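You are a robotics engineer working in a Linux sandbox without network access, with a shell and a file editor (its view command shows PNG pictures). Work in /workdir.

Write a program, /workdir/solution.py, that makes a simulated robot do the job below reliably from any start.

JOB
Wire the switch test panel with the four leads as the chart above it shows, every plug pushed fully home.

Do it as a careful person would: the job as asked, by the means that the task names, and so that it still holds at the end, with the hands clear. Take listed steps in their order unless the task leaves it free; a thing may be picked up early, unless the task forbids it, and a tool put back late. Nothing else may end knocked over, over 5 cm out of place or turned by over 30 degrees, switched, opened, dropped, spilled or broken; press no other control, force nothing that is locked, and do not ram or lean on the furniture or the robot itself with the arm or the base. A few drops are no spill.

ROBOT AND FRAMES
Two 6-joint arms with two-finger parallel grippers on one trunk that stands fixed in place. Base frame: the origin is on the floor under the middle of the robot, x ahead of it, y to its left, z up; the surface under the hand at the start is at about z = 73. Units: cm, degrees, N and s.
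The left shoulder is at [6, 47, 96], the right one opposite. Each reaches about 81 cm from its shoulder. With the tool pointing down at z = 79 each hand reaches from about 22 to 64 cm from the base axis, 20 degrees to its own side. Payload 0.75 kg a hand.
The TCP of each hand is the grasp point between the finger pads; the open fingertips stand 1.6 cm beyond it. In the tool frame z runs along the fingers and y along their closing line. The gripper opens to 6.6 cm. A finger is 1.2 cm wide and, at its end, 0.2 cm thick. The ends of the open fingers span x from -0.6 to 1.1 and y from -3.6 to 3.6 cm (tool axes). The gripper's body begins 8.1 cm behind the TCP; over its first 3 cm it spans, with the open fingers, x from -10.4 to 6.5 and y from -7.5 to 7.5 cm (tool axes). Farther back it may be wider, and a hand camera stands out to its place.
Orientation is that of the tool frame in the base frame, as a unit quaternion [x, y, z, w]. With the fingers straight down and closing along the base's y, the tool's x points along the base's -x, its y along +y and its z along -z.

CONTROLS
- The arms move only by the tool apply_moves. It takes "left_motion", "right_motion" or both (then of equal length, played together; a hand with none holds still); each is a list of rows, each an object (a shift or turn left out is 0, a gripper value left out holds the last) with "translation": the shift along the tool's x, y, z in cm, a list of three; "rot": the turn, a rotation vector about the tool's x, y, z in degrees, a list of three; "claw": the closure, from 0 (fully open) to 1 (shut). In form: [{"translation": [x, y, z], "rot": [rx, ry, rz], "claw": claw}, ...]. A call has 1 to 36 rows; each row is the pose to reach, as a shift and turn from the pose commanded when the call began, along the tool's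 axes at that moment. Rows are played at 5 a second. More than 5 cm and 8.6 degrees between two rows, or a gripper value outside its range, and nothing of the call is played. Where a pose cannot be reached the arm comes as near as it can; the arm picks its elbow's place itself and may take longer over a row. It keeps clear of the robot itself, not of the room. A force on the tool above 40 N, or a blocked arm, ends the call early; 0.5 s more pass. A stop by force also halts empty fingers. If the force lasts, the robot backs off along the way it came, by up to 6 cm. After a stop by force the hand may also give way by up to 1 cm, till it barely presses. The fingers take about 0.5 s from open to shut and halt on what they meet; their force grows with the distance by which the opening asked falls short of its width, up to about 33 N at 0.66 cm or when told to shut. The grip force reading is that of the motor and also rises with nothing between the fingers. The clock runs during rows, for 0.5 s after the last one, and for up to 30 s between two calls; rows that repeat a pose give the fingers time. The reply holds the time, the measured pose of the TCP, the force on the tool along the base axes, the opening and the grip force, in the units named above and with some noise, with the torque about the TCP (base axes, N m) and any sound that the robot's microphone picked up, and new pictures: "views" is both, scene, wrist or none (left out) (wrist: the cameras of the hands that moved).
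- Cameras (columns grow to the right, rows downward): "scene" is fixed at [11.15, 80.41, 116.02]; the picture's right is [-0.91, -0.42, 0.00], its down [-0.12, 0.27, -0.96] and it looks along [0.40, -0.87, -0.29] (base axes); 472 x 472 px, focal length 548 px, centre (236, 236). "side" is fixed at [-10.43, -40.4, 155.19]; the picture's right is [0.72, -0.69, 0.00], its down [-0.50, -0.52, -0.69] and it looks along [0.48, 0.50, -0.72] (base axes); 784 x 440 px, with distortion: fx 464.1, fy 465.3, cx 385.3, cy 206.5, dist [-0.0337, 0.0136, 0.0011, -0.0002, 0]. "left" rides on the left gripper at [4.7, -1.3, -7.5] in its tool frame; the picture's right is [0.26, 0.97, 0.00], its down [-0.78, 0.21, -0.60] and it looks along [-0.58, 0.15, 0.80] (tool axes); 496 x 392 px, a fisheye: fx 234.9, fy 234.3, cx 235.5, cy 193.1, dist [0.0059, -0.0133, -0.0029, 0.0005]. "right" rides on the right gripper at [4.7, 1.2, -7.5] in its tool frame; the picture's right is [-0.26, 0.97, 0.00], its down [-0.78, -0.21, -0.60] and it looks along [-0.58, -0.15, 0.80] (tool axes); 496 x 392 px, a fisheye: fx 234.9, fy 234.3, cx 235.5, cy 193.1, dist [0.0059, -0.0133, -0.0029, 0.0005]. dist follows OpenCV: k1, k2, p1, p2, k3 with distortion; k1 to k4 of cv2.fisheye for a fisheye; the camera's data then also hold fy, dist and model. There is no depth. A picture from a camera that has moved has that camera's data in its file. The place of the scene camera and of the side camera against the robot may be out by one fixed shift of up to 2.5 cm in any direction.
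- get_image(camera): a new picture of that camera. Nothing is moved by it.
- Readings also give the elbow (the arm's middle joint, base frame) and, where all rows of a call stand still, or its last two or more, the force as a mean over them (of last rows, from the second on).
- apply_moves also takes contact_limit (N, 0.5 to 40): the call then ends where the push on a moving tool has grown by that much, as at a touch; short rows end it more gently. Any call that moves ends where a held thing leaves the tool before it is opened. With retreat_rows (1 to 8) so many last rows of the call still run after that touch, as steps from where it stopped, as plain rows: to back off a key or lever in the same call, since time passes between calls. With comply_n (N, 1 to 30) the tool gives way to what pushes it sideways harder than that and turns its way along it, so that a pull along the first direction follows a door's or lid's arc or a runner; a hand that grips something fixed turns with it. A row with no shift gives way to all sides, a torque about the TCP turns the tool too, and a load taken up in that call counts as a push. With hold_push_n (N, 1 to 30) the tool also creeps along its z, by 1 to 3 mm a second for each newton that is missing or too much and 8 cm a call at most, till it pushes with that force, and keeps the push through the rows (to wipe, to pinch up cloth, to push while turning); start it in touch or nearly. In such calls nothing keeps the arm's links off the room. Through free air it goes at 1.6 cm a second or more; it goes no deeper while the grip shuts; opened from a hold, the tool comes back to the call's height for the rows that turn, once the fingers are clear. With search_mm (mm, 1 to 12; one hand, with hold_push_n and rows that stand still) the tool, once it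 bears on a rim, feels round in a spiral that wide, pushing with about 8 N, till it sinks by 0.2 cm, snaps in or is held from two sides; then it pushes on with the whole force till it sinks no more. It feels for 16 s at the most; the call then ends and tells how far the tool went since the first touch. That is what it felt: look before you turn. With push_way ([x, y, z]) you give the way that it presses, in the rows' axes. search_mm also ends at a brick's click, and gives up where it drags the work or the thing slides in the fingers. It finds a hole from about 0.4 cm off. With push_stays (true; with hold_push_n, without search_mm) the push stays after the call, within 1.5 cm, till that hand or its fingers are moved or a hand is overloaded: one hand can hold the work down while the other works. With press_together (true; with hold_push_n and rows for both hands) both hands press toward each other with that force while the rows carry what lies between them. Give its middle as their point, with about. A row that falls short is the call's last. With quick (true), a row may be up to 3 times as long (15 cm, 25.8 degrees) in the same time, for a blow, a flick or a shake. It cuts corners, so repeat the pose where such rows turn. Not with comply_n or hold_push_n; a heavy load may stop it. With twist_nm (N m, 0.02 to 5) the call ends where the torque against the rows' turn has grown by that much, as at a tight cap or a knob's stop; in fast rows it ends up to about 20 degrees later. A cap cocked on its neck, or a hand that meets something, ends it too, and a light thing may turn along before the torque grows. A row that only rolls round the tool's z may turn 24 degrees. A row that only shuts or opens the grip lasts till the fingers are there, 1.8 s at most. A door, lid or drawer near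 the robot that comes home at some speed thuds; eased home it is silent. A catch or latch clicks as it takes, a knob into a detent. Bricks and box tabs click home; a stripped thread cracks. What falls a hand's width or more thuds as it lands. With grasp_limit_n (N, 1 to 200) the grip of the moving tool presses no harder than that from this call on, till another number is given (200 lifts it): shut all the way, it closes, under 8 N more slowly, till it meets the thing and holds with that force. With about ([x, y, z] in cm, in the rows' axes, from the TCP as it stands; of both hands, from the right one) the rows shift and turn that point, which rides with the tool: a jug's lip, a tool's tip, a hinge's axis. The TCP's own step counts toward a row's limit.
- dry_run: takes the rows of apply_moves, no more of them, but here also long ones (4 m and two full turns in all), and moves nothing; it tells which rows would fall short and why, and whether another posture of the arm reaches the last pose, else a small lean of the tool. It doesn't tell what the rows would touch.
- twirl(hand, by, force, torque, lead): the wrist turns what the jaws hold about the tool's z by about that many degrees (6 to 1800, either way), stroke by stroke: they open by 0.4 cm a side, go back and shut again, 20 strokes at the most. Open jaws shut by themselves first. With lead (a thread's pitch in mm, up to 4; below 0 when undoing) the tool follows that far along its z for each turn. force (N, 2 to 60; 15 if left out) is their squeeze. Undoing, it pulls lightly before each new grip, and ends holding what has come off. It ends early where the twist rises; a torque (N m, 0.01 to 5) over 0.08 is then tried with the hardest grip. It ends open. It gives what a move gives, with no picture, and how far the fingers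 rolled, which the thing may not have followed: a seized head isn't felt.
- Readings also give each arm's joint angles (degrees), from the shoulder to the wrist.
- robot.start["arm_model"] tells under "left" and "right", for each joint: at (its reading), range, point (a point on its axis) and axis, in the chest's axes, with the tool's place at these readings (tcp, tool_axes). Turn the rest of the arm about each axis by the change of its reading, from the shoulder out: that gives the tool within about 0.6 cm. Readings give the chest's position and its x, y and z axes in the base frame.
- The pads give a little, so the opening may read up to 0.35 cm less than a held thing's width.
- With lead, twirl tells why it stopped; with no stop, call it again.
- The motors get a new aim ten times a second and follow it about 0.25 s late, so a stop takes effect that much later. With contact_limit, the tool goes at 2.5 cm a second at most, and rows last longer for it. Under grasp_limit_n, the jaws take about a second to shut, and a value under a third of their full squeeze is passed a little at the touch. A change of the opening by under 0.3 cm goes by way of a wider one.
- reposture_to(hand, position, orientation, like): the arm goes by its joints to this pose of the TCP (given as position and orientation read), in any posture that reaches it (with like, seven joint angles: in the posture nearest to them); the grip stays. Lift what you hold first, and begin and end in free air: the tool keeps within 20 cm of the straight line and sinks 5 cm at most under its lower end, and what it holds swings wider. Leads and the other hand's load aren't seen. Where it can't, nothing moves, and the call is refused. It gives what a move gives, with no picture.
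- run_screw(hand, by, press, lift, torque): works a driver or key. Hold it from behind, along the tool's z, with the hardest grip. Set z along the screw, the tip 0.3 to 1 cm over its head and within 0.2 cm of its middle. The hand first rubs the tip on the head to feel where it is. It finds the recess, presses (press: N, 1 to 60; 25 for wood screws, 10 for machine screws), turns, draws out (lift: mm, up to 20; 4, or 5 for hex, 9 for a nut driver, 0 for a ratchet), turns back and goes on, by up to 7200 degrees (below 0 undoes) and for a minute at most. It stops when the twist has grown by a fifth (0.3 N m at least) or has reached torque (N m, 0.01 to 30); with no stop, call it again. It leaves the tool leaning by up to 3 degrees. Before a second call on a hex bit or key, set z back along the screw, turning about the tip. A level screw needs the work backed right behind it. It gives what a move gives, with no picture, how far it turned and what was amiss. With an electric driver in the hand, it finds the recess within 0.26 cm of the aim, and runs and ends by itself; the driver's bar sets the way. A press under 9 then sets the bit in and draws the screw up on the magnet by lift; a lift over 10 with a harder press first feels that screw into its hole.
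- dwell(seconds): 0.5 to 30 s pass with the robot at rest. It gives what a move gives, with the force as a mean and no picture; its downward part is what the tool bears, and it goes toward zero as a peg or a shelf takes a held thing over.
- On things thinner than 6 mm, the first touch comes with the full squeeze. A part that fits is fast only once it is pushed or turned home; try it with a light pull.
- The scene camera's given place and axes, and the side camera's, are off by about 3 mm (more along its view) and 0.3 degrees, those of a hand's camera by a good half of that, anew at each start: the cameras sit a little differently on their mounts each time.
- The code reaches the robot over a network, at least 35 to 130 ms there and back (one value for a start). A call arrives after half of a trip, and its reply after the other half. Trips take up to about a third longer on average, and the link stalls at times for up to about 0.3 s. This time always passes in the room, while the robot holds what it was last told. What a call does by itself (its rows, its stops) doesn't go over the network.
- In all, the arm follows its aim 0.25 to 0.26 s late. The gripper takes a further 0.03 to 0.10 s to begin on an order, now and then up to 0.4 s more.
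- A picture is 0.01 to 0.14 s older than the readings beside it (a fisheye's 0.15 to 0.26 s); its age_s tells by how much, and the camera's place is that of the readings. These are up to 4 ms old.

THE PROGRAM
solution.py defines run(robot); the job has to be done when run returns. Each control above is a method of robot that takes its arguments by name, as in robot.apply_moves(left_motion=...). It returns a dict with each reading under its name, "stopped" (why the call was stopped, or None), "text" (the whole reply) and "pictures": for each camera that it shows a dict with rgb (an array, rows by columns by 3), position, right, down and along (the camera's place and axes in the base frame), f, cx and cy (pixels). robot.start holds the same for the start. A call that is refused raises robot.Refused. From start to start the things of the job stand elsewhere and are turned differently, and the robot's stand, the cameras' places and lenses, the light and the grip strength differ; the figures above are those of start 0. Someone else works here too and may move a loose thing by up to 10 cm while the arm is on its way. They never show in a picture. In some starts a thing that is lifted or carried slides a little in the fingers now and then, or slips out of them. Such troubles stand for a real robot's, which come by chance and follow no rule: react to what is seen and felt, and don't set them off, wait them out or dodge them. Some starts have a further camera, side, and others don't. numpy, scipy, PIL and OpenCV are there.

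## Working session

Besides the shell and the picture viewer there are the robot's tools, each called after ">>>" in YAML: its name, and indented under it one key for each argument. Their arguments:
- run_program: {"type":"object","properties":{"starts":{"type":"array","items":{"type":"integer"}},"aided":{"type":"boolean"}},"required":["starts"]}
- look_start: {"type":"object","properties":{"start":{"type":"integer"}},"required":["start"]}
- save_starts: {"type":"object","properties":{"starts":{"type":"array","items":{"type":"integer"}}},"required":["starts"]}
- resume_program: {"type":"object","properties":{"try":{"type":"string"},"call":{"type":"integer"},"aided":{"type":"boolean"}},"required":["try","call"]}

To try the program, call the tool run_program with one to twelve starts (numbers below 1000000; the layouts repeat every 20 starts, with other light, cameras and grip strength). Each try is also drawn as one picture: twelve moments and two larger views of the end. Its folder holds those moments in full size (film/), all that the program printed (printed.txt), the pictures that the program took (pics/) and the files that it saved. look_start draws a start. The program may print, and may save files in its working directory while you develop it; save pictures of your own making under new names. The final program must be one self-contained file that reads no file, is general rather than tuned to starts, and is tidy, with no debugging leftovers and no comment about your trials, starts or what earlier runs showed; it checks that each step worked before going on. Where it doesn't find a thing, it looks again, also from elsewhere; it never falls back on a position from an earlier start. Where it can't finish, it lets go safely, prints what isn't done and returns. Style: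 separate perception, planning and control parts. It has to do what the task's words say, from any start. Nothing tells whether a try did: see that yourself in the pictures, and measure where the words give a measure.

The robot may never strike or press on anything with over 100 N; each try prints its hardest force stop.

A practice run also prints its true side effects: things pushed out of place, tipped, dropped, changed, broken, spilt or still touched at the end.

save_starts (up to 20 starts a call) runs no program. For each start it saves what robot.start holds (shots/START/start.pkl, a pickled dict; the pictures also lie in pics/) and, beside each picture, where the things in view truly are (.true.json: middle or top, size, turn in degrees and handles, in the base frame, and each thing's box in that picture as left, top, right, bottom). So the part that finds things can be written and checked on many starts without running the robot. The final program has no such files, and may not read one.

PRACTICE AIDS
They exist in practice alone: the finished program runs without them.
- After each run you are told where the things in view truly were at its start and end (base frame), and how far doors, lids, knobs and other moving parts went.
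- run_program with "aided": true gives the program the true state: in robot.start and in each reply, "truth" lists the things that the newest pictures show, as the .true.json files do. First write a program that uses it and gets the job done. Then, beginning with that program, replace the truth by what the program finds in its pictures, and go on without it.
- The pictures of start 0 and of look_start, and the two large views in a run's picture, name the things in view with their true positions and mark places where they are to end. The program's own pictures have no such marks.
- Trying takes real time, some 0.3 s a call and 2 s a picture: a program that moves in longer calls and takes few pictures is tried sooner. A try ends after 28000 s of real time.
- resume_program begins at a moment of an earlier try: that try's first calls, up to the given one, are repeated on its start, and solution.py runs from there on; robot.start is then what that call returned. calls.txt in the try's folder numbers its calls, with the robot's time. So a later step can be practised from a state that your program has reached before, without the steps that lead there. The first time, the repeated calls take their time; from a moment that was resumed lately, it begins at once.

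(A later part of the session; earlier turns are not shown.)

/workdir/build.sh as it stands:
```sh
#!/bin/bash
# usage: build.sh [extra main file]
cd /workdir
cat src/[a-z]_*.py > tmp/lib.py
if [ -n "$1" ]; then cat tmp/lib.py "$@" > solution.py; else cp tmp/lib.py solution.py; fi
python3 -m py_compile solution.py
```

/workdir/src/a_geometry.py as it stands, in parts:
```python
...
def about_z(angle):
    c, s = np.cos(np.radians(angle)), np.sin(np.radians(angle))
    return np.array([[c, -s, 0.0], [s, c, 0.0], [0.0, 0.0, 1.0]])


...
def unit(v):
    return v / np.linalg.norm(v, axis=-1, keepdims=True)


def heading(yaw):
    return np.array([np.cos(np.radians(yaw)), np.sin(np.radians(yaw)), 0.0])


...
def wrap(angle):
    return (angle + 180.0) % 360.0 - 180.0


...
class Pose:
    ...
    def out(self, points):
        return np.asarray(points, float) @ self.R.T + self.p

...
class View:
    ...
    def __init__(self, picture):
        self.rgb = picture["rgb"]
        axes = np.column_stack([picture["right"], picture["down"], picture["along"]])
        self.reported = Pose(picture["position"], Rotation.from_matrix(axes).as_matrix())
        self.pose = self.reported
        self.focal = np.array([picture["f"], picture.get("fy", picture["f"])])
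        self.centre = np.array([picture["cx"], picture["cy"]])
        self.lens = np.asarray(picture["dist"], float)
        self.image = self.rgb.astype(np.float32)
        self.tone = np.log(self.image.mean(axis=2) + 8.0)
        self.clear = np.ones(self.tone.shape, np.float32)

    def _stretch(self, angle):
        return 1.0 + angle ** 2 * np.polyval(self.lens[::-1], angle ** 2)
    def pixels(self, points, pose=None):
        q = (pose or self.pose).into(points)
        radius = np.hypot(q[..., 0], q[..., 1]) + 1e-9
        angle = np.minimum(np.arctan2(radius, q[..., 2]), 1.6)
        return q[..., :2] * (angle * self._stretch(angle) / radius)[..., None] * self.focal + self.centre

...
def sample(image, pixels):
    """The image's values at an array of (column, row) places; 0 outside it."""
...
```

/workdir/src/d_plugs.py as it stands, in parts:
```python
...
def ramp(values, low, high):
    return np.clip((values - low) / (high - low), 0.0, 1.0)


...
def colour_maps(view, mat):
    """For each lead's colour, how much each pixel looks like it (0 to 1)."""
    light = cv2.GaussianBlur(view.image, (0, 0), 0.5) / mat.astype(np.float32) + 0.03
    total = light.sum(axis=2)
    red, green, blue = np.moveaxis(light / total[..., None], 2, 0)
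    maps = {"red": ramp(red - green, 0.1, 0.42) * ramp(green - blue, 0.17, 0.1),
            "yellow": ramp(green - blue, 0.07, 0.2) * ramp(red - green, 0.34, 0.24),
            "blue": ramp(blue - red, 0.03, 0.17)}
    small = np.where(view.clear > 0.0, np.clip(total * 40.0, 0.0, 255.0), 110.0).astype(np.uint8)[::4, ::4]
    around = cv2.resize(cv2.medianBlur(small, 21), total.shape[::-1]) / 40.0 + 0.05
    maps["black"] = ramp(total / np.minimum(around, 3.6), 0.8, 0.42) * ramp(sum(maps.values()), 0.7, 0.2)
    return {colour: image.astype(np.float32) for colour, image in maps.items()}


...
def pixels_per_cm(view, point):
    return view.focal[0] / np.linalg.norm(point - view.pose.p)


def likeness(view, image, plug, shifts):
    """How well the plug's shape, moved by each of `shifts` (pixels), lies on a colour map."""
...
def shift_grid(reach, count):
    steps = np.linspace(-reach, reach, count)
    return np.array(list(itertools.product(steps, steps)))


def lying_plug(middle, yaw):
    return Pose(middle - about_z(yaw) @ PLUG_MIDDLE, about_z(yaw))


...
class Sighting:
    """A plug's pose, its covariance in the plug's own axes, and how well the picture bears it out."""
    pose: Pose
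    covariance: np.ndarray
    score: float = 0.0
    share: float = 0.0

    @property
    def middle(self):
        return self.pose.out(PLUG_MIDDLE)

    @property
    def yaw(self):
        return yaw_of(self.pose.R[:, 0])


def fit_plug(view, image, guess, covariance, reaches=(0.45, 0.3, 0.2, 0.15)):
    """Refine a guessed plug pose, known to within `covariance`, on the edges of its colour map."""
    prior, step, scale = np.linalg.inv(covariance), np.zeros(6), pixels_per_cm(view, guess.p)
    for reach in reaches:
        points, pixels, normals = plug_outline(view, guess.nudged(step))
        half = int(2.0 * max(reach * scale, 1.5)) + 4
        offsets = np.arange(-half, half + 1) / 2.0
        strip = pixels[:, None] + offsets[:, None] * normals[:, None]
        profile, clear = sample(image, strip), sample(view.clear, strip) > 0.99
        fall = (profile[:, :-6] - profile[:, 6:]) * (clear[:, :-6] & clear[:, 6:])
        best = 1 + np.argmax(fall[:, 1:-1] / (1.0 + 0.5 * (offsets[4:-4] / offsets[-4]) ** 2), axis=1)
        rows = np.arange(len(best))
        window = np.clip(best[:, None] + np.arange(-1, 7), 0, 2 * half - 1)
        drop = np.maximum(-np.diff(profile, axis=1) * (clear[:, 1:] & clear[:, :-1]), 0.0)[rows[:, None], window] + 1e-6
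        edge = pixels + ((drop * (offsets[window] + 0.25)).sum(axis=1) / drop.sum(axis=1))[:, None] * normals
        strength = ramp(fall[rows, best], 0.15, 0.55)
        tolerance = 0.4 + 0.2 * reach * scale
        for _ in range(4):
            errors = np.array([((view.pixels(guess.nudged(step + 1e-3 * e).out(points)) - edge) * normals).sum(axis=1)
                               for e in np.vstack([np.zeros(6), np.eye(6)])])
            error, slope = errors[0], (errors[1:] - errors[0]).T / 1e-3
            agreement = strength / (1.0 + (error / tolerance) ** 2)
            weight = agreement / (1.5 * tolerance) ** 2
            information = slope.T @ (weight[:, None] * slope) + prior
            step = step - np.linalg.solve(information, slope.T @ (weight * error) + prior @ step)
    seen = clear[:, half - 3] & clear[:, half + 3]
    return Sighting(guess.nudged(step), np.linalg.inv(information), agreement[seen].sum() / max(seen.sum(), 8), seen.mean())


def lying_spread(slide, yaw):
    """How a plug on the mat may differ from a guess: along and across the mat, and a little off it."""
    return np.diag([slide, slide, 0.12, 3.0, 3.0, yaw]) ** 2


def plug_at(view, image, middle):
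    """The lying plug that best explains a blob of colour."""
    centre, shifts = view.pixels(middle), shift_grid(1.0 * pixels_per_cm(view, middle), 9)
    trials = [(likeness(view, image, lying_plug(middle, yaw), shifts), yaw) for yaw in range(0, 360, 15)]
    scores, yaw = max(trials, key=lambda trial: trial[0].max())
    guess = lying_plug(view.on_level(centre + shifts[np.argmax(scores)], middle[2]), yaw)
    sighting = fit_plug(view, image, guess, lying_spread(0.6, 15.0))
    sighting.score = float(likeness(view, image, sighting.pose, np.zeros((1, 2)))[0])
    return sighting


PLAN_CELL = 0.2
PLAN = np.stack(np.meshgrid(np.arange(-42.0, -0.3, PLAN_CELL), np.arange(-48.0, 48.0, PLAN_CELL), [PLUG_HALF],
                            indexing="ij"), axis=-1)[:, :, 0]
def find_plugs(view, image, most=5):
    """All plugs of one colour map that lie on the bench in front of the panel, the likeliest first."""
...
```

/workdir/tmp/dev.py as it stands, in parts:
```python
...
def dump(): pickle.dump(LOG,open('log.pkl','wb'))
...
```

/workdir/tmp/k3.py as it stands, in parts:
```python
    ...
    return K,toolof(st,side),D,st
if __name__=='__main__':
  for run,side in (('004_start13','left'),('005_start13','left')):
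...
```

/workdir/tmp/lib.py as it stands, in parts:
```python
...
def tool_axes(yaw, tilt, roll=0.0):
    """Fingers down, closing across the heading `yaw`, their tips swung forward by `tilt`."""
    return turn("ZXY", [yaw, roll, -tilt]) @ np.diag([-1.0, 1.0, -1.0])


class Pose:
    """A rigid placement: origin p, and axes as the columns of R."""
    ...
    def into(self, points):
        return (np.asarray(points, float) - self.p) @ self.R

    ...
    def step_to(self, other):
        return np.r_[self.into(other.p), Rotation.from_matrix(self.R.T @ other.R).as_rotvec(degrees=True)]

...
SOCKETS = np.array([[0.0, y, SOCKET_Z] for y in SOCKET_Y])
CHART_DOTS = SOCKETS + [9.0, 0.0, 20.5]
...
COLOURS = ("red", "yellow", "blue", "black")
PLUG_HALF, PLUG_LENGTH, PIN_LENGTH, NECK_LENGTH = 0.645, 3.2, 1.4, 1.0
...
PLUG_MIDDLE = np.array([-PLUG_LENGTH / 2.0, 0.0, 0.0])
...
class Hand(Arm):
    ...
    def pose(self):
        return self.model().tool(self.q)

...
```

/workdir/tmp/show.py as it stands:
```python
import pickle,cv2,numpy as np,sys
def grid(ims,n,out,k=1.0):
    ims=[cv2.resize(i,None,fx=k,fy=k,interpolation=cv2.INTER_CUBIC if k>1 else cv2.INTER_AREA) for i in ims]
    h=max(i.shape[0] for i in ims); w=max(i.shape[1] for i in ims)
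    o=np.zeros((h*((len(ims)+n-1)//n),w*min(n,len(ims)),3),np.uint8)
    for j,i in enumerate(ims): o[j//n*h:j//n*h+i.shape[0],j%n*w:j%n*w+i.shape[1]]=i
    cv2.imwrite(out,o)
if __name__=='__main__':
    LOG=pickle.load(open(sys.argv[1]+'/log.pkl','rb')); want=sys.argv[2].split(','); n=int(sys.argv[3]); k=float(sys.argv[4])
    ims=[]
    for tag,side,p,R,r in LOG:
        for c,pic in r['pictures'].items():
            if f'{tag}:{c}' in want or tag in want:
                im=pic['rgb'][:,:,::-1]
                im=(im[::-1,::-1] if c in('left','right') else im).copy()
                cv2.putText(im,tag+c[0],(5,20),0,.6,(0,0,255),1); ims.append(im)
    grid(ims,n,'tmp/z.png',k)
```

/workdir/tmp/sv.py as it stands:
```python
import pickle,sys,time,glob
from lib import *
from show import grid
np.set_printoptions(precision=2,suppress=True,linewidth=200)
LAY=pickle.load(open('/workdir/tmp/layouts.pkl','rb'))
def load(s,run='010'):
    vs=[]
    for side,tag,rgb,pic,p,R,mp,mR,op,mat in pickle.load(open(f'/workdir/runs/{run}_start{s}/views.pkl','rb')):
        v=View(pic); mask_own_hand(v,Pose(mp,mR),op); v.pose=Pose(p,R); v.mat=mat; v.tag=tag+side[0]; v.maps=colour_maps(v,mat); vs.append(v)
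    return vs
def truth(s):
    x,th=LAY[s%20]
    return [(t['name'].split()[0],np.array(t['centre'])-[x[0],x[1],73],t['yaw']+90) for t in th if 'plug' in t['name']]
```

View /workdir/tmp/z.png

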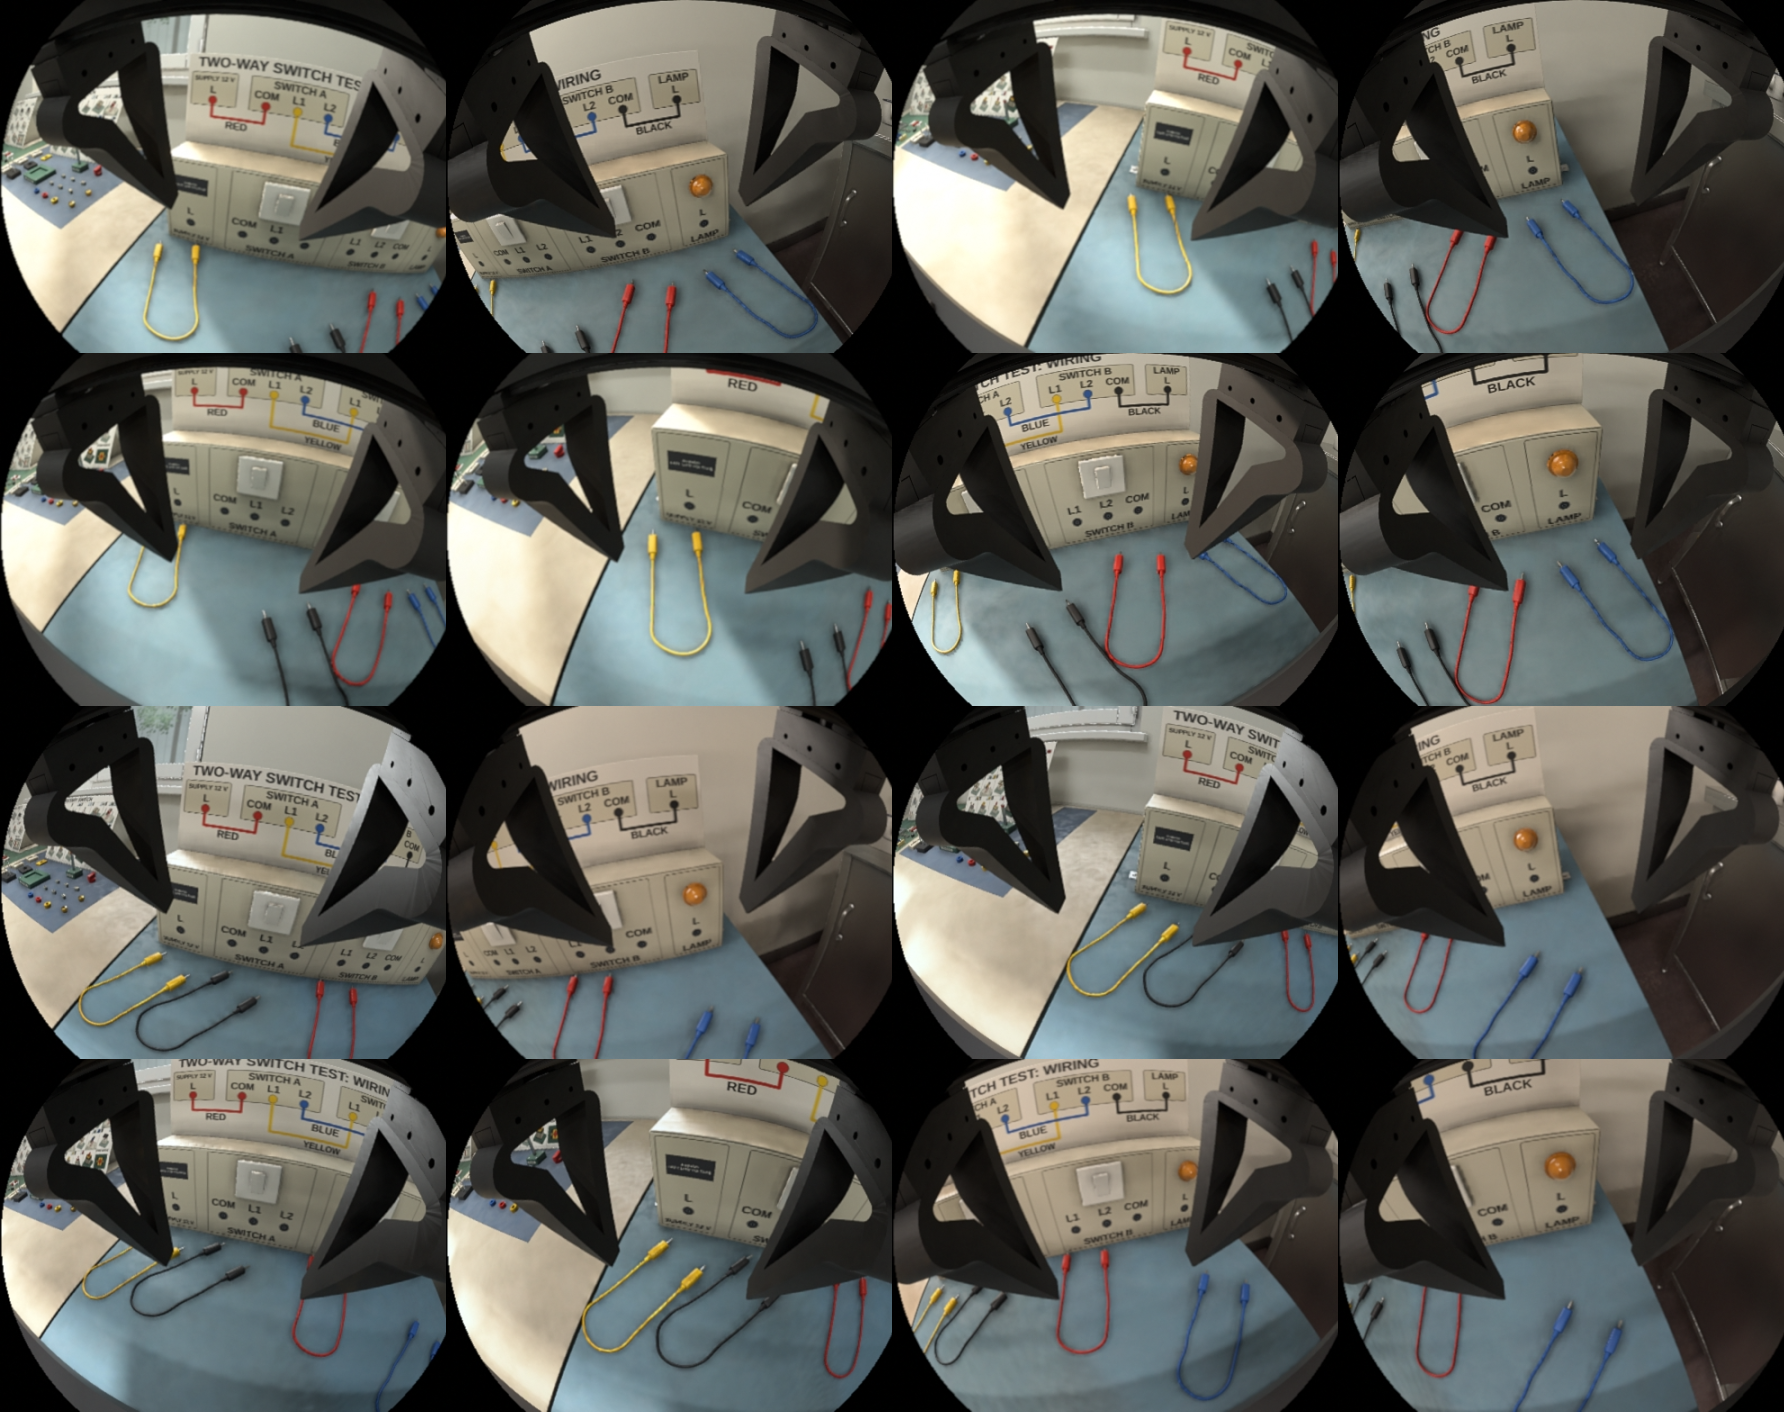

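```bash
cd /workdir; cat > src/e_survey.py <<'E'
# ======================================================================================
# Perception: what several pictures tell together
# ======================================================================================

PLUG_AXIS = np.array([(x, 0.0, 0.0) for x in np.arange(-PLUG_LENGTH - NECK_LENGTH, 0.1, 0.6)])
# The chart's inks as logarithms of their red, green and blue against its paper.
INKS = {"red": (-0.15, -1.2, -1.15), "yellow": (0.0, -0.25, -1.15), "blue": (-1.15, -0.65, 0.05), "black": (-1.4, -1.35, -1.25)}


def read_chart(views):
    """For each colour the two sockets under its dots on the chart; None unless the pictures settle it."""
    core = np.array([(0.0, y, z) for y, z in shift_grid(0.3, 3)])
    rim = np.array([(0.0, 1.5 * np.cos(a), 1.5 * np.sin(a)) for a in np.radians(np.arange(0, 360, 20))])
    inks = np.array([INKS[colour] for colour in COLOURS])
    misfit, looks = np.zeros((len(SOCKETS), len(COLOURS))), np.zeros(len(SOCKETS))
    for view, (index, dot) in itertools.product(views, enumerate(CHART_DOTS)):
        if sample(view.clear, view.pixels(dot + rim)).min() > 0.99:
            paper = np.percentile(sample(view.image, view.pixels(dot + rim)), 80, axis=0)
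            ink = np.log((sample(view.image, view.pixels(dot + core)).mean(axis=0) + 3.0) / paper)
            misfit[index] += np.linalg.norm((ink - inks) - 0.6 * (ink - inks).mean(axis=1, keepdims=True), axis=1)
            looks[index] += 1
    colours = np.argmin(misfit, axis=1)
    wiring = {colour: np.nonzero(colours == k)[0].tolist() for k, colour in enumerate(COLOURS)}
    return wiring if looks.all() and all(len(pair) == 2 for pair in wiring.values()) else None


def view_weight(view, plug):
    """How much a picture can tell of a plug there: more when near, from above and in the clear."""
    share = sample(view.clear, view.pixels(plug.out(PLUG_AXIS))).mean()
    steepness = unit(view.pose.p - plug.p)[2]
    return float(ramp(share, 0.5, 1.0) * steepness * pixels_per_cm(view, plug.p) ** 2)


def joint_sighting(views, colour, plug):
    """Fit a lying plug to all the pictures that show its place, and score it on them."""
    weights = np.array([view_weight(view, plug) for view in views])
    useful = [(weights[k], views[k]) for k in np.argsort(weights) if weights[k] > 0.15 * weights.max()]
    sighting = Sighting(plug, lying_spread(0.5, 10.0))
    for _, view in useful:
        sighting = fit_plug(view, view.maps[colour], sighting.pose, sighting.covariance + drift(0.1, 1.0))
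    scores = [likeness(view, view.maps[colour], sighting.pose, shift_grid(0.2 * pixels_per_cm(view, plug.p), 3)).max()
              for _, view in useful]
    total = sum(weight for weight, _ in useful)
    sighting.score = float(np.dot(scores, [weight for weight, _ in useful]) / (total + 2.0))
    return sighting


def locate_plugs(views, colour):
    """The lying plugs of a colour that the pictures agree on, the likeliest first."""
    seeds = []
    for view in views:
        if colour not in view.plugs:
            view.plugs[colour] = find_plugs(view, view.maps[colour])
        for seed in view.plugs[colour]:
            if all(np.linalg.norm(seed.middle - other.middle) > 0.5 or abs(wrap(seed.yaw - other.yaw)) > 15.0 for other in seeds):
                seeds.append(seed)
    trials = [joint_sighting(views, colour, lying_plug(seed.middle + shift * heading(seed.yaw), seed.yaw + flip))
              for seed in seeds for flip, shift in ((0.0, 0.0), (180.0, -0.4))]
    found = []
    for trial in sorted(trials, key=lambda trial: -trial.score):
        if trial.score > 0.4 and not any(same_place(trial.pose, other.pose) for other in found):
            found.append(trial)
    return found


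def same_place(a, b):
    """Whether two plugs would lie in each other."""
    gaps = np.linalg.norm(a.out(PLUG_AXIS[2:])[:, None] - b.out(PLUG_AXIS[2:]), axis=-1)
    return gaps.min() < 0.75


E
python3 - <<'E'
import re
p='src/d_plugs.py'; s=open(p).read()
s=s.replace('''def plug_at(view''','''def drift(cm, degrees):
    """What to add to a lying plug's covariance from one picture to the next."""
    return np.diag([cm, cm, 0.03, degrees, degrees, degrees]) ** 2


def plug_at(view''')
s=s.replace("agreement[seen].sum() / max(seen.sum(), 8), seen.mean())","agreement[seen].sum() / max(seen.sum(), 8))").replace("    share: float = 0.0\n","")
open(p,'w').write(s)
p='src/a_geometry.py'; s=open(p).read()
s=s.replace("        self.clear = np.ones(self.tone.shape, np.float32)\n","        self.clear = np.ones(self.tone.shape, np.float32)\n        self.maps, self.plugs = {}, {}\n")
open(p,'w').write(s)
E
./build.sh; cd tmp; cat > sv1.py <<'E'
from sv import *
core = np.array([(0.0, y, z) for y, z in shift_grid(0.3, 3)])
rim = np.array([(0.0, 1.5 * np.cos(a), 1.5 * np.sin(a)) for a in np.radians(np.arange(0, 360, 20))])
I={c:[] for c in COLOURS}
for s in range(20,30):
    vs=load(s); t0=time.time()
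    print(s,read_chart(vs[:2]) is not None,read_chart(vs[:5]+vs[6:7]))
    for view in vs:
      for c,dot in zip('red red yellow blue yellow blue black black'.split(),CHART_DOTS):
        if sample(view.clear, view.pixels(dot + rim)).min() > 0.99:
            paper = np.percentile(sample(view.image, view.pixels(dot + rim)), 80, axis=0)
            I[c].append(np.log((sample(view.image, view.pixels(dot + core)).mean(axis=0) + 3.0) / paper))
    use=[v for v in vs if v.tag[:3] in('out','inn')]
    for c in COLOURS:
        row=[]
        for p in locate_plugs(use,c):
            m=p.pose.out([-1.4,0,0]); t=min([t for t in truth(s) if t[0]==c],key=lambda t:np.linalg.norm(t[1]-m)); e=about_z(-t[2])@(m-t[1])
            row.append(f'{p.score:.2f}:'+(f'{e[0]:.1f},{e[1]:.1f},{wrap(p.yaw-t[2]):.0f}' if np.linalg.norm(e)<2.5 else f'FALSE{m[:2].round()}'))
        print('  ',c,*row,end='')
    print('  t',round(time.time()-t0,1))
for c in I: print(c,np.mean(I[c],0),np.std(I[c],0))
E
python3 sv1.py
```

```text
20 False {'red': [0, 1], 'yellow': [2, 4], 'blue': [3, 5], 'black': [6, 7]}
   red 0.91:0.0,-0.0,-1 0.84:0.1,-0.0,1   yellow 0.79:-0.1,0.1,-0 0.77:0.1,-0.0,-1   blue 0.93:-0.0,-0.1,-0 0.91:0.0,-0.0,1   black 0.81:0.1,0.0,-1 0.77:-0.3,-0.1,-3 0.53:FALSE[-11. -40.] 0.50:FALSE[-13. -36.]  t 4.5
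21 True {'red': [0, 1], 'yellow': [2, 4], 'blue': [3, 5], 'black': [6, 7]}
   red 0.93:0.0,-0.0,0 0.91:0.0,-0.0,-0   yellow 0.96:-0.1,-0.1,179 0.93:-0.1,-0.1,180   blue 0.94:0.0,0.0,1 0.93:0.0,-0.0,0   black 0.85:0.0,0.0,-1 0.85:0.0,0.1,-1 0.57:FALSE[-15. -36.] 0.50:FALSE[-10. -41.] 0.47:FALSE[-31. -36.]  t 4.4
22 False {'red': [0, 1], 'yellow': [2, 4], 'blue': [3, 5], 'black': [6, 7]}
   red 0.88:FALSE[-4. -7.] 0.87:FALSE[ -3. -14.]   yellow 0.97:FALSE[-15.  18.] 0.90:FALSE[-12.  24.]   blue 0.91:FALSE[-13. -26.] 0.82:FALSE[ -9. -21.]   black 0.85:FALSE[-7.  6.] 0.68:FALSE[-5. -1.] 0.55:FALSE[-13. -36.] 0.52:FALSE[-10. -39.]  t 4.5
23 False {'red': [0, 1], 'yellow': [2, 4], 'blue': [3, 5], 'black': [6, 7]}
   red 0.95:0.0,-0.0,0 0.94:0.1,0.0,1   yellow 0.90:0.0,0.0,1 0.74:0.0,-0.0,1   blue 0.88:-0.1,-0.0,2 0.88:-0.0,-0.0,1 0.44:FALSE[-24. -32.]   black 0.83:0.1,-0.0,1 0.53:FALSE[-13. -36.] 0.51:FALSE[-10. -36.] 0.51:0.1,-0.1,-0 0.49:FALSE[-11. -40.]  t 4.3
24 True {'red': [0, 1], 'yellow': [2, 4], 'blue': [3, 5], 'black': [6, 7]}
   red 0.94:0.0,0.1,0 0.94:0.1,-0.0,-0   yellow 0.96:0.0,0.0,0 0.92:0.0,0.1,1   blue 0.94:0.0,-0.0,0 0.88:-0.0,0.0,1   black 0.74:0.1,0.0,1 0.71:0.1,0.0,0 0.54:FALSE[-14. -36.] 0.48:FALSE[-11. -40.]  t 4.0
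25 False {'red': [0, 1], 'yellow': [2, 4], 'blue': [3, 5], 'black': [6, 7]}
   red 0.82:0.1,-0.0,-0 0.79:0.2,0.1,1   yellow 0.86:-0.0,0.1,1 0.79:-0.1,0.0,-1   blue 0.94:0.1,-0.0,0 0.90:0.0,0.0,-0   black 0.72:0.0,0.0,-0 0.71:0.0,0.0,1 0.54:FALSE[-13. -36.] 0.51:FALSE[-10. -40.]  t 3.5
26 False {'red': [0, 1], 'yellow': [2, 4], 'blue': [3, 5], 'black': [6, 7]}
   red 0.88:-0.0,0.0,0 0.87:0.0,0.0,-1   yellow 0.94:-0.0,0.1,-0 0.89:-0.1,0.2,0   blue 0.92:0.0,-0.0,1 0.92:-0.1,-0.0,1   black 0.84:0.1,-0.1,1 0.83:-0.0,0.0,0 0.53:FALSE[-13. -36.] 0.48:FALSE[-10. -39.]  t 5.1
27 True {'red': [0, 1], 'yellow': [2, 4], 'blue': [3, 5], 'black': [6, 7]}
   red 0.89:-0.0,-0.0,-0 0.88:-0.0,0.0,1   yellow 0.96:0.1,0.1,0 0.94:0.1,0.1,0   blue 0.92:0.0,0.0,1 0.88:-0.0,-0.0,0   black 0.80:0.1,0.0,3 0.56:FALSE[-14. -35.] 0.54:FALSE[-32. -36.] 0.53:0.1,-0.2,-7 0.51:FALSE[-11. -40.] 0.49:FALSE[-10. -36.]  t 4.6
28 False {'red': [0, 1], 'yellow': [2, 4], 'blue': [3, 5], 'black': [6, 7]}
   red 0.92:0.0,-0.0,-0 0.90:0.1,-0.1,0   yellow 0.93:-0.0,0.1,0 0.91:0.0,0.2,1   blue 0.96:-0.0,-0.0,-0 0.95:0.0,-0.0,0   black 0.82:0.1,0.0,-1 0.78:0.1,0.1,-1 0.56:FALSE[-14. -36.] 0.52:FALSE[-10. -40.] 0.49:FALSE[-33. -36.]  t 4.3
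29 True {'red': [0, 1], 'yellow': [2, 4], 'blue': [3, 5], 'black': [6, 7]}
   red 0.96:0.0,0.0,0 0.94:0.1,0.0,-0   yellow 0.89:0.1,-0.0,1 0.79:0.3,0.1,-1   blue 0.90:-0.0,0.0,1 0.90:-0.0,-0.1,1 0.40:FALSE[-20. -35.]   black 0.79:0.0,0.1,-0 0.73:-0.1,0.0,-1 0.53:FALSE[-16. -36.] 0.52:FALSE[-10. -37.] 0.48:FALSE[-31. -35.]  t 4.9
red [-0.16 -1.23 -1.25] [0.01 0.03 0.04]
yellow [ 0.04 -0.08 -1.23] [0.01 0.01 0.06]
blue [-1.21 -0.74 -0.12] [0.05 0.02 0.02]
black [-1.38 -1.36 -1.27] [0.08 0.08 0.08]
```

```bash
cd /workdir/tmp; cat > sv2.py <<'E'
from sv import *
def crop(v,p,c,half=4.5,size=200):
    u=v.pixels(p); r=half*pixels_per_cm(v,p); g=np.linspace(r,-r,size); P=np.stack(np.meshgrid(u[0]+g,u[1]+g),-1)
    a=sample(v.image,P)[:,:,::-1].astype(np.uint8); m=np.dstack([sample(v.maps[c]*v.clear,P)*255]*2+[sample(np.maximum(v.maps[c],.4*(1-v.clear)),P)*255]).astype(np.uint8)
    return np.vstack([a,m])
if __name__=='__main__':
  ims=[]
  for s,c,k in ((23,'black',0),(27,'black',0),(21,'yellow',0)):
    t=max([t for t in truth(s) if t[0]==c],key=lambda t:t[1][0])
    pl=lying_plug(t[1]-.2*heading(t[2]),t[2])
    for v in load(s):
        im=crop(v,t[1],c); cv2.putText(im,'%s w%.0f s%.2f'%(v.tag,view_weight(v,pl),likeness(v,v.maps[c],pl,shift_grid(1.5,3)).max()),(2,215),0,.5,(0,255,0),1); ims.append(im)
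  grid(ims,8,'z.png')
E
python3 sv2.py
```

```text
(no output)
```

View /workdir/tmp/z.png

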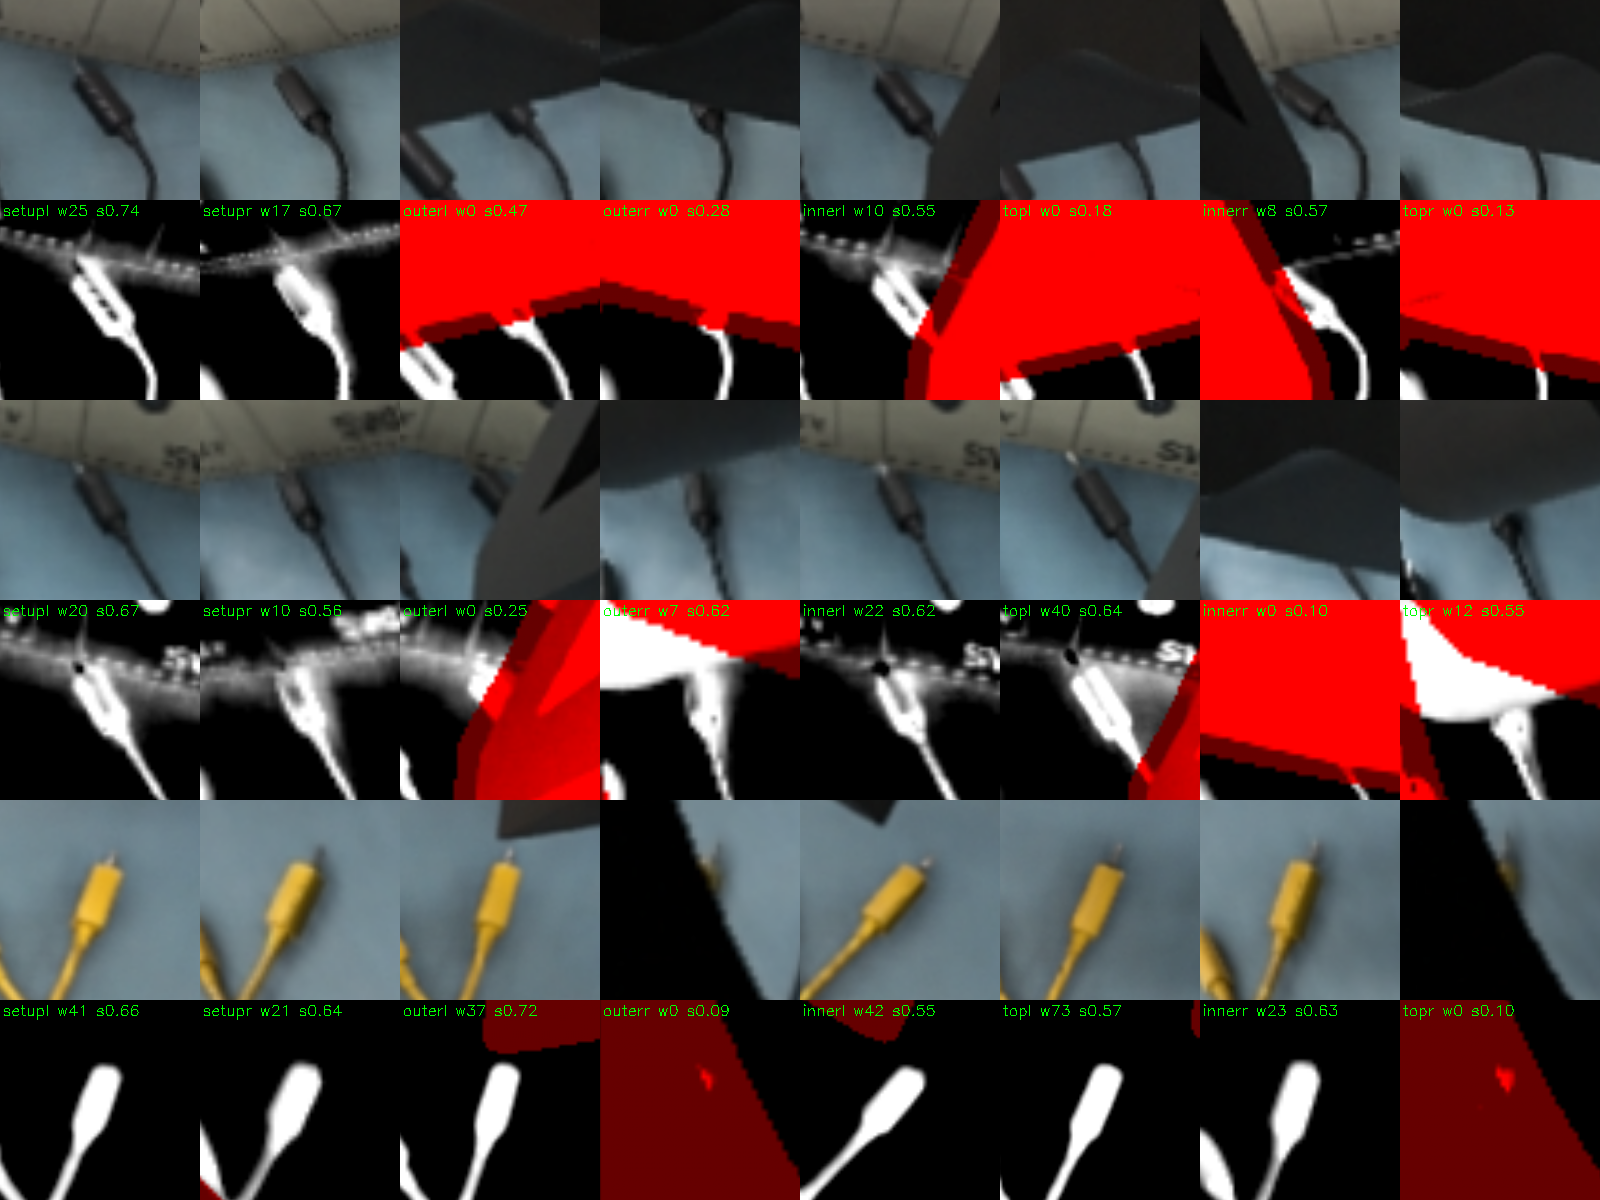

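```bash
cd /workdir/tmp; python3 - <<'E'
import pickle
L=pickle.load(open('layouts.pkl','rb')); import numpy as np
L[2]=(np.array([50.,2,0]),L[2][1]); pickle.dump(L,open('layouts.pkl','wb'))
E
cat > sv3.py <<'E'
from sv import *
from sv2 import crop
def black(view,mat,a,b,c,d):
    light = cv2.GaussianBlur(view.image, (0, 0), 0.5) / mat.astype(np.float32) + 0.03
    total = light.sum(axis=2)
    red, green, blue = np.moveaxis(light / total[..., None], 2, 0)
    small = np.where(view.clear > 0.0, np.clip(total * 40.0, 0.0, 255.0), 110.0).astype(np.uint8)[::4, ::4]
    around = cv2.resize(cv2.medianBlur(small, 21), total.shape[::-1]) / 40.0 + 0.05
    w=cv2.GaussianBlur(red-blue,(0,0),0.7)
    grey=ramp(w,0.0,0.07)*ramp(w,0.18,0.12)
    return (ramp(total / np.minimum(around, 3.6), a+b*grey, c+d*grey) * ramp(view.maps['red']+view.maps['yellow']+view.maps['blue'], 0.7, 0.2)).astype(np.float32)
D=[(s,v) for s in range(20,30) for v in load(s)]
for par in ((.8,0,.42,0),(.65,.35,.35,.3),(.7,.3,.35,.25),(.6,.4,.3,.35),(.6,.5,.3,.45),(.55,.4,.3,.3),(.7,.2,.4,.2)):
    E=[]; ims=[]
    for s,v in D:
        m=black(v,v.mat,*par); v.maps['black']=m
        for c,p,y in truth(s):
            pl=lying_plug(p-.2*heading(y),y)
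            if c!='black' or view_weight(v,pl)<15: continue
            f=fit_plug(v,m,pl,lying_spread(.5,10)); e=pl.step_to(f.pose)
            E.append((likeness(v,m,f.pose,np.zeros((1,2)))[0],f.score,*(pl.into(f.middle)-PLUG_MIDDLE)[:2],e[5]))
            if par==(.6,.4,.3,.35) and len(E)%6==0 and len(ims)<16: ims.append(crop(v,p,'black',size=160))
    E=np.array(E); print(par,len(E),E.mean(0),E.std(0),np.percentile(E[:,0],5).round(2))
    if ims: grid(ims,8,'z.png')
E
python3 sv3.py
```

```text
(0.8, 0, 0.42, 0) 109 [ 0.78  0.74 -0.01 -0.01 -0.38] [0.11 0.17 0.08 0.13 1.63] 0.58
(0.65, 0.35, 0.35, 0.3) 109 [ 0.88  0.77  0.03  0.   -0.65] [0.1  0.14 0.06 0.08 1.17] 0.65
(0.7, 0.3, 0.35, 0.25) 109 [ 0.86  0.77  0.02  0.   -0.64] [0.1  0.15 0.06 0.08 1.21] 0.64
(0.6, 0.4, 0.3, 0.35) 109 [ 0.88  0.76  0.03  0.   -0.66] [0.09 0.12 0.07 0.08 1.23] 0.68
(0.6, 0.5, 0.3, 0.45) 109 [ 0.88  0.76  0.05  0.01 -0.72] [0.1  0.13 0.08 0.08 1.16] 0.66
(0.55, 0.4, 0.3, 0.3) 109 [ 0.88  0.73  0.03  0.01 -0.59] [0.09 0.11 0.08 0.08 1.45] 0.69
(0.7, 0.2, 0.4, 0.2) 109 [ 0.87  0.76  0.01 -0.   -0.57] [0.11 0.16 0.06 0.09 1.37] 0.65
```

View /workdir/tmp/z.png

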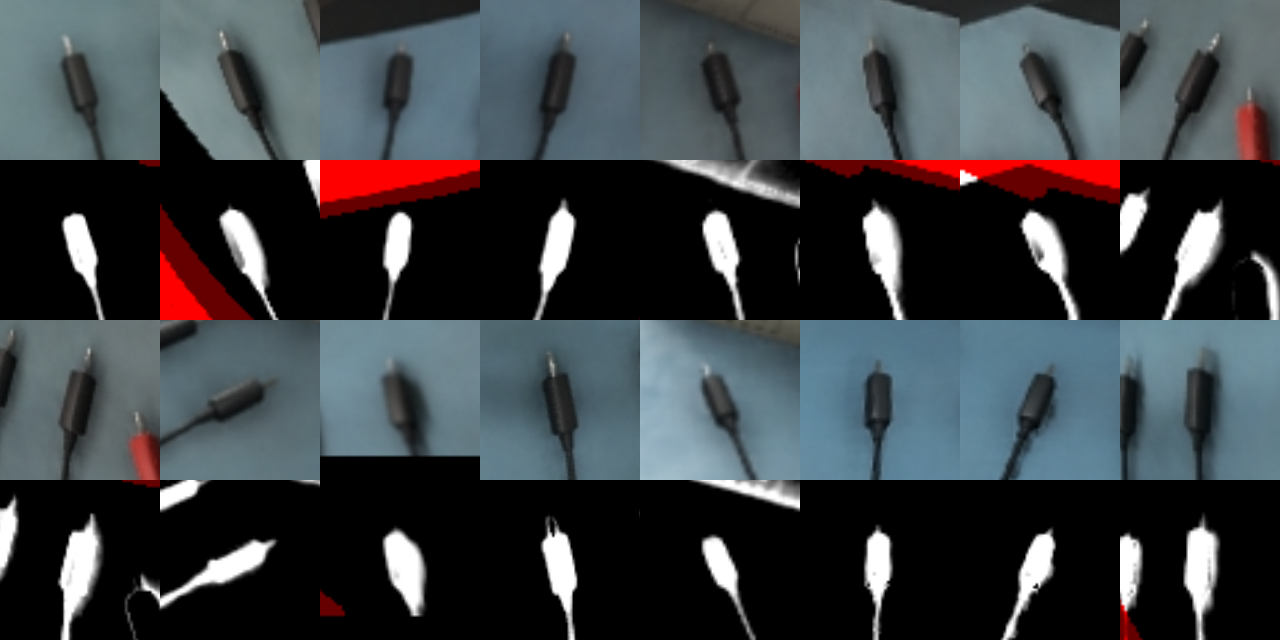

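```bash
cd /workdir; python3 - <<'E'
p='src/d_plugs.py'; s=open(p).read()
s=s.replace('''    maps["black"] = ramp(total / np.minimum(around, 3.6), 0.8, 0.42) * ramp(sum(maps.values()), 0.7, 0.2)
''','''    warmth = cv2.GaussianBlur(red - blue, (0, 0), 0.7)
    grey = ramp(warmth, 0.0, 0.07) * ramp(warmth, 0.18, 0.12)
    darkness = ramp(total / np.minimum(around, 3.6), 0.62 + 0.36 * grey, 0.32 + 0.3 * grey)
    maps["black"] = darkness * ramp(sum(maps.values()), 0.7, 0.2)
''')
s=s.replace("np.arange(-48.0, 48.0, PLAN_CELL)","np.arange(-34.6, 48.0, PLAN_CELL)")
open(p,'w').write(s)
p='src/e_survey.py'; s=open(p).read()
s=s.replace('''INKS = {"red": (-0.15, -1.2, -1.15), "yellow": (0.0, -0.25, -1.15), "blue": (-1.15, -0.65, 0.05), "black": (-1.4, -1.35, -1.25)}''','''INKS = {"red": (-0.15, -1.25, -1.25), "yellow": (0.05, -0.1, -1.25), "blue": (-1.2, -0.75, -0.1), "black": (-1.4, -1.35, -1.3)}''')
open(p,'w').write(s)
E
./build.sh; cd tmp; cat > cov.py <<'E'
from sv import *
raw=pickle.load(open(f'/workdir/runs/010_start20/views.pkl','rb')); vs=load(20)
M={'l':(vs[0],Pose(raw[0][6],raw[0][7])),'r':(vs[1],Pose(raw[1][6],raw[1][7]))}
G=np.stack(np.meshgrid(np.arange(-1,-33,-.5),np.arange(42,-35,-.5),[.65],indexing='ij'),-1)[:,:,0]
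def cov(x,y,z,tilt,yaw=0):
    v,m=M['l' if y>0 else 'r']; v.pose=Pose([x,y,z],tool_axes(yaw,tilt))@m
    cl=cv2.erode(sample(v.clear,v.pixels(G)),np.ones((7,7)))
    d=v.pose.p-G; r=np.linalg.norm(d,axis=-1)
    return cl*(d[...,2]/r)*(235/r)**2
ims=[]
for posts in ([(-24,27,20,15),(-24,8,20,15)],[(-25,26,18,28),(-24,9,18,15)],[(-24,26,18,12),(-24,9,18,30)],[(-22,26,20,22),(-22,9,20,22)],[(-20,27,22,24),(-24,9,20,18)],[(-21,27,22,22),(-21,9,22,22)]):
    W=[cov(x,s*y,z,t) for x,y,z,t in posts for s in (1,-1)]
    a=np.max(W,0); im=cv2.applyColorMap(np.clip(a*3,0,255).astype(np.uint8),cv2.COLORMAP_TURBO); print(posts,np.percentile(a[:48,10:],[0,1,5,50]))
    ims.append(im)
grid(ims,3,'z.png',3)
E
python3 cov.py
```

```text
[(-24, 27, 20, 15), (-24, 8, 20, 15)] [ 0.    0.   20.84 43.69]
[(-25, 26, 18, 28), (-24, 9, 18, 15)] [ 2.9  15.05 20.56 44.36]
[(-24, 26, 18, 12), (-24, 9, 18, 30)] [ 0.    0.   21.55 44.22]
[(-22, 26, 20, 22), (-22, 9, 20, 22)] [ 0.    0.   22.39 46.32]
[(-20, 27, 22, 24), (-24, 9, 20, 18)] [15.47 18.24 23.99 44.36]
[(-21, 27, 22, 22), (-21, 9, 22, 22)] [ 0.    0.    0.   43.11]
```

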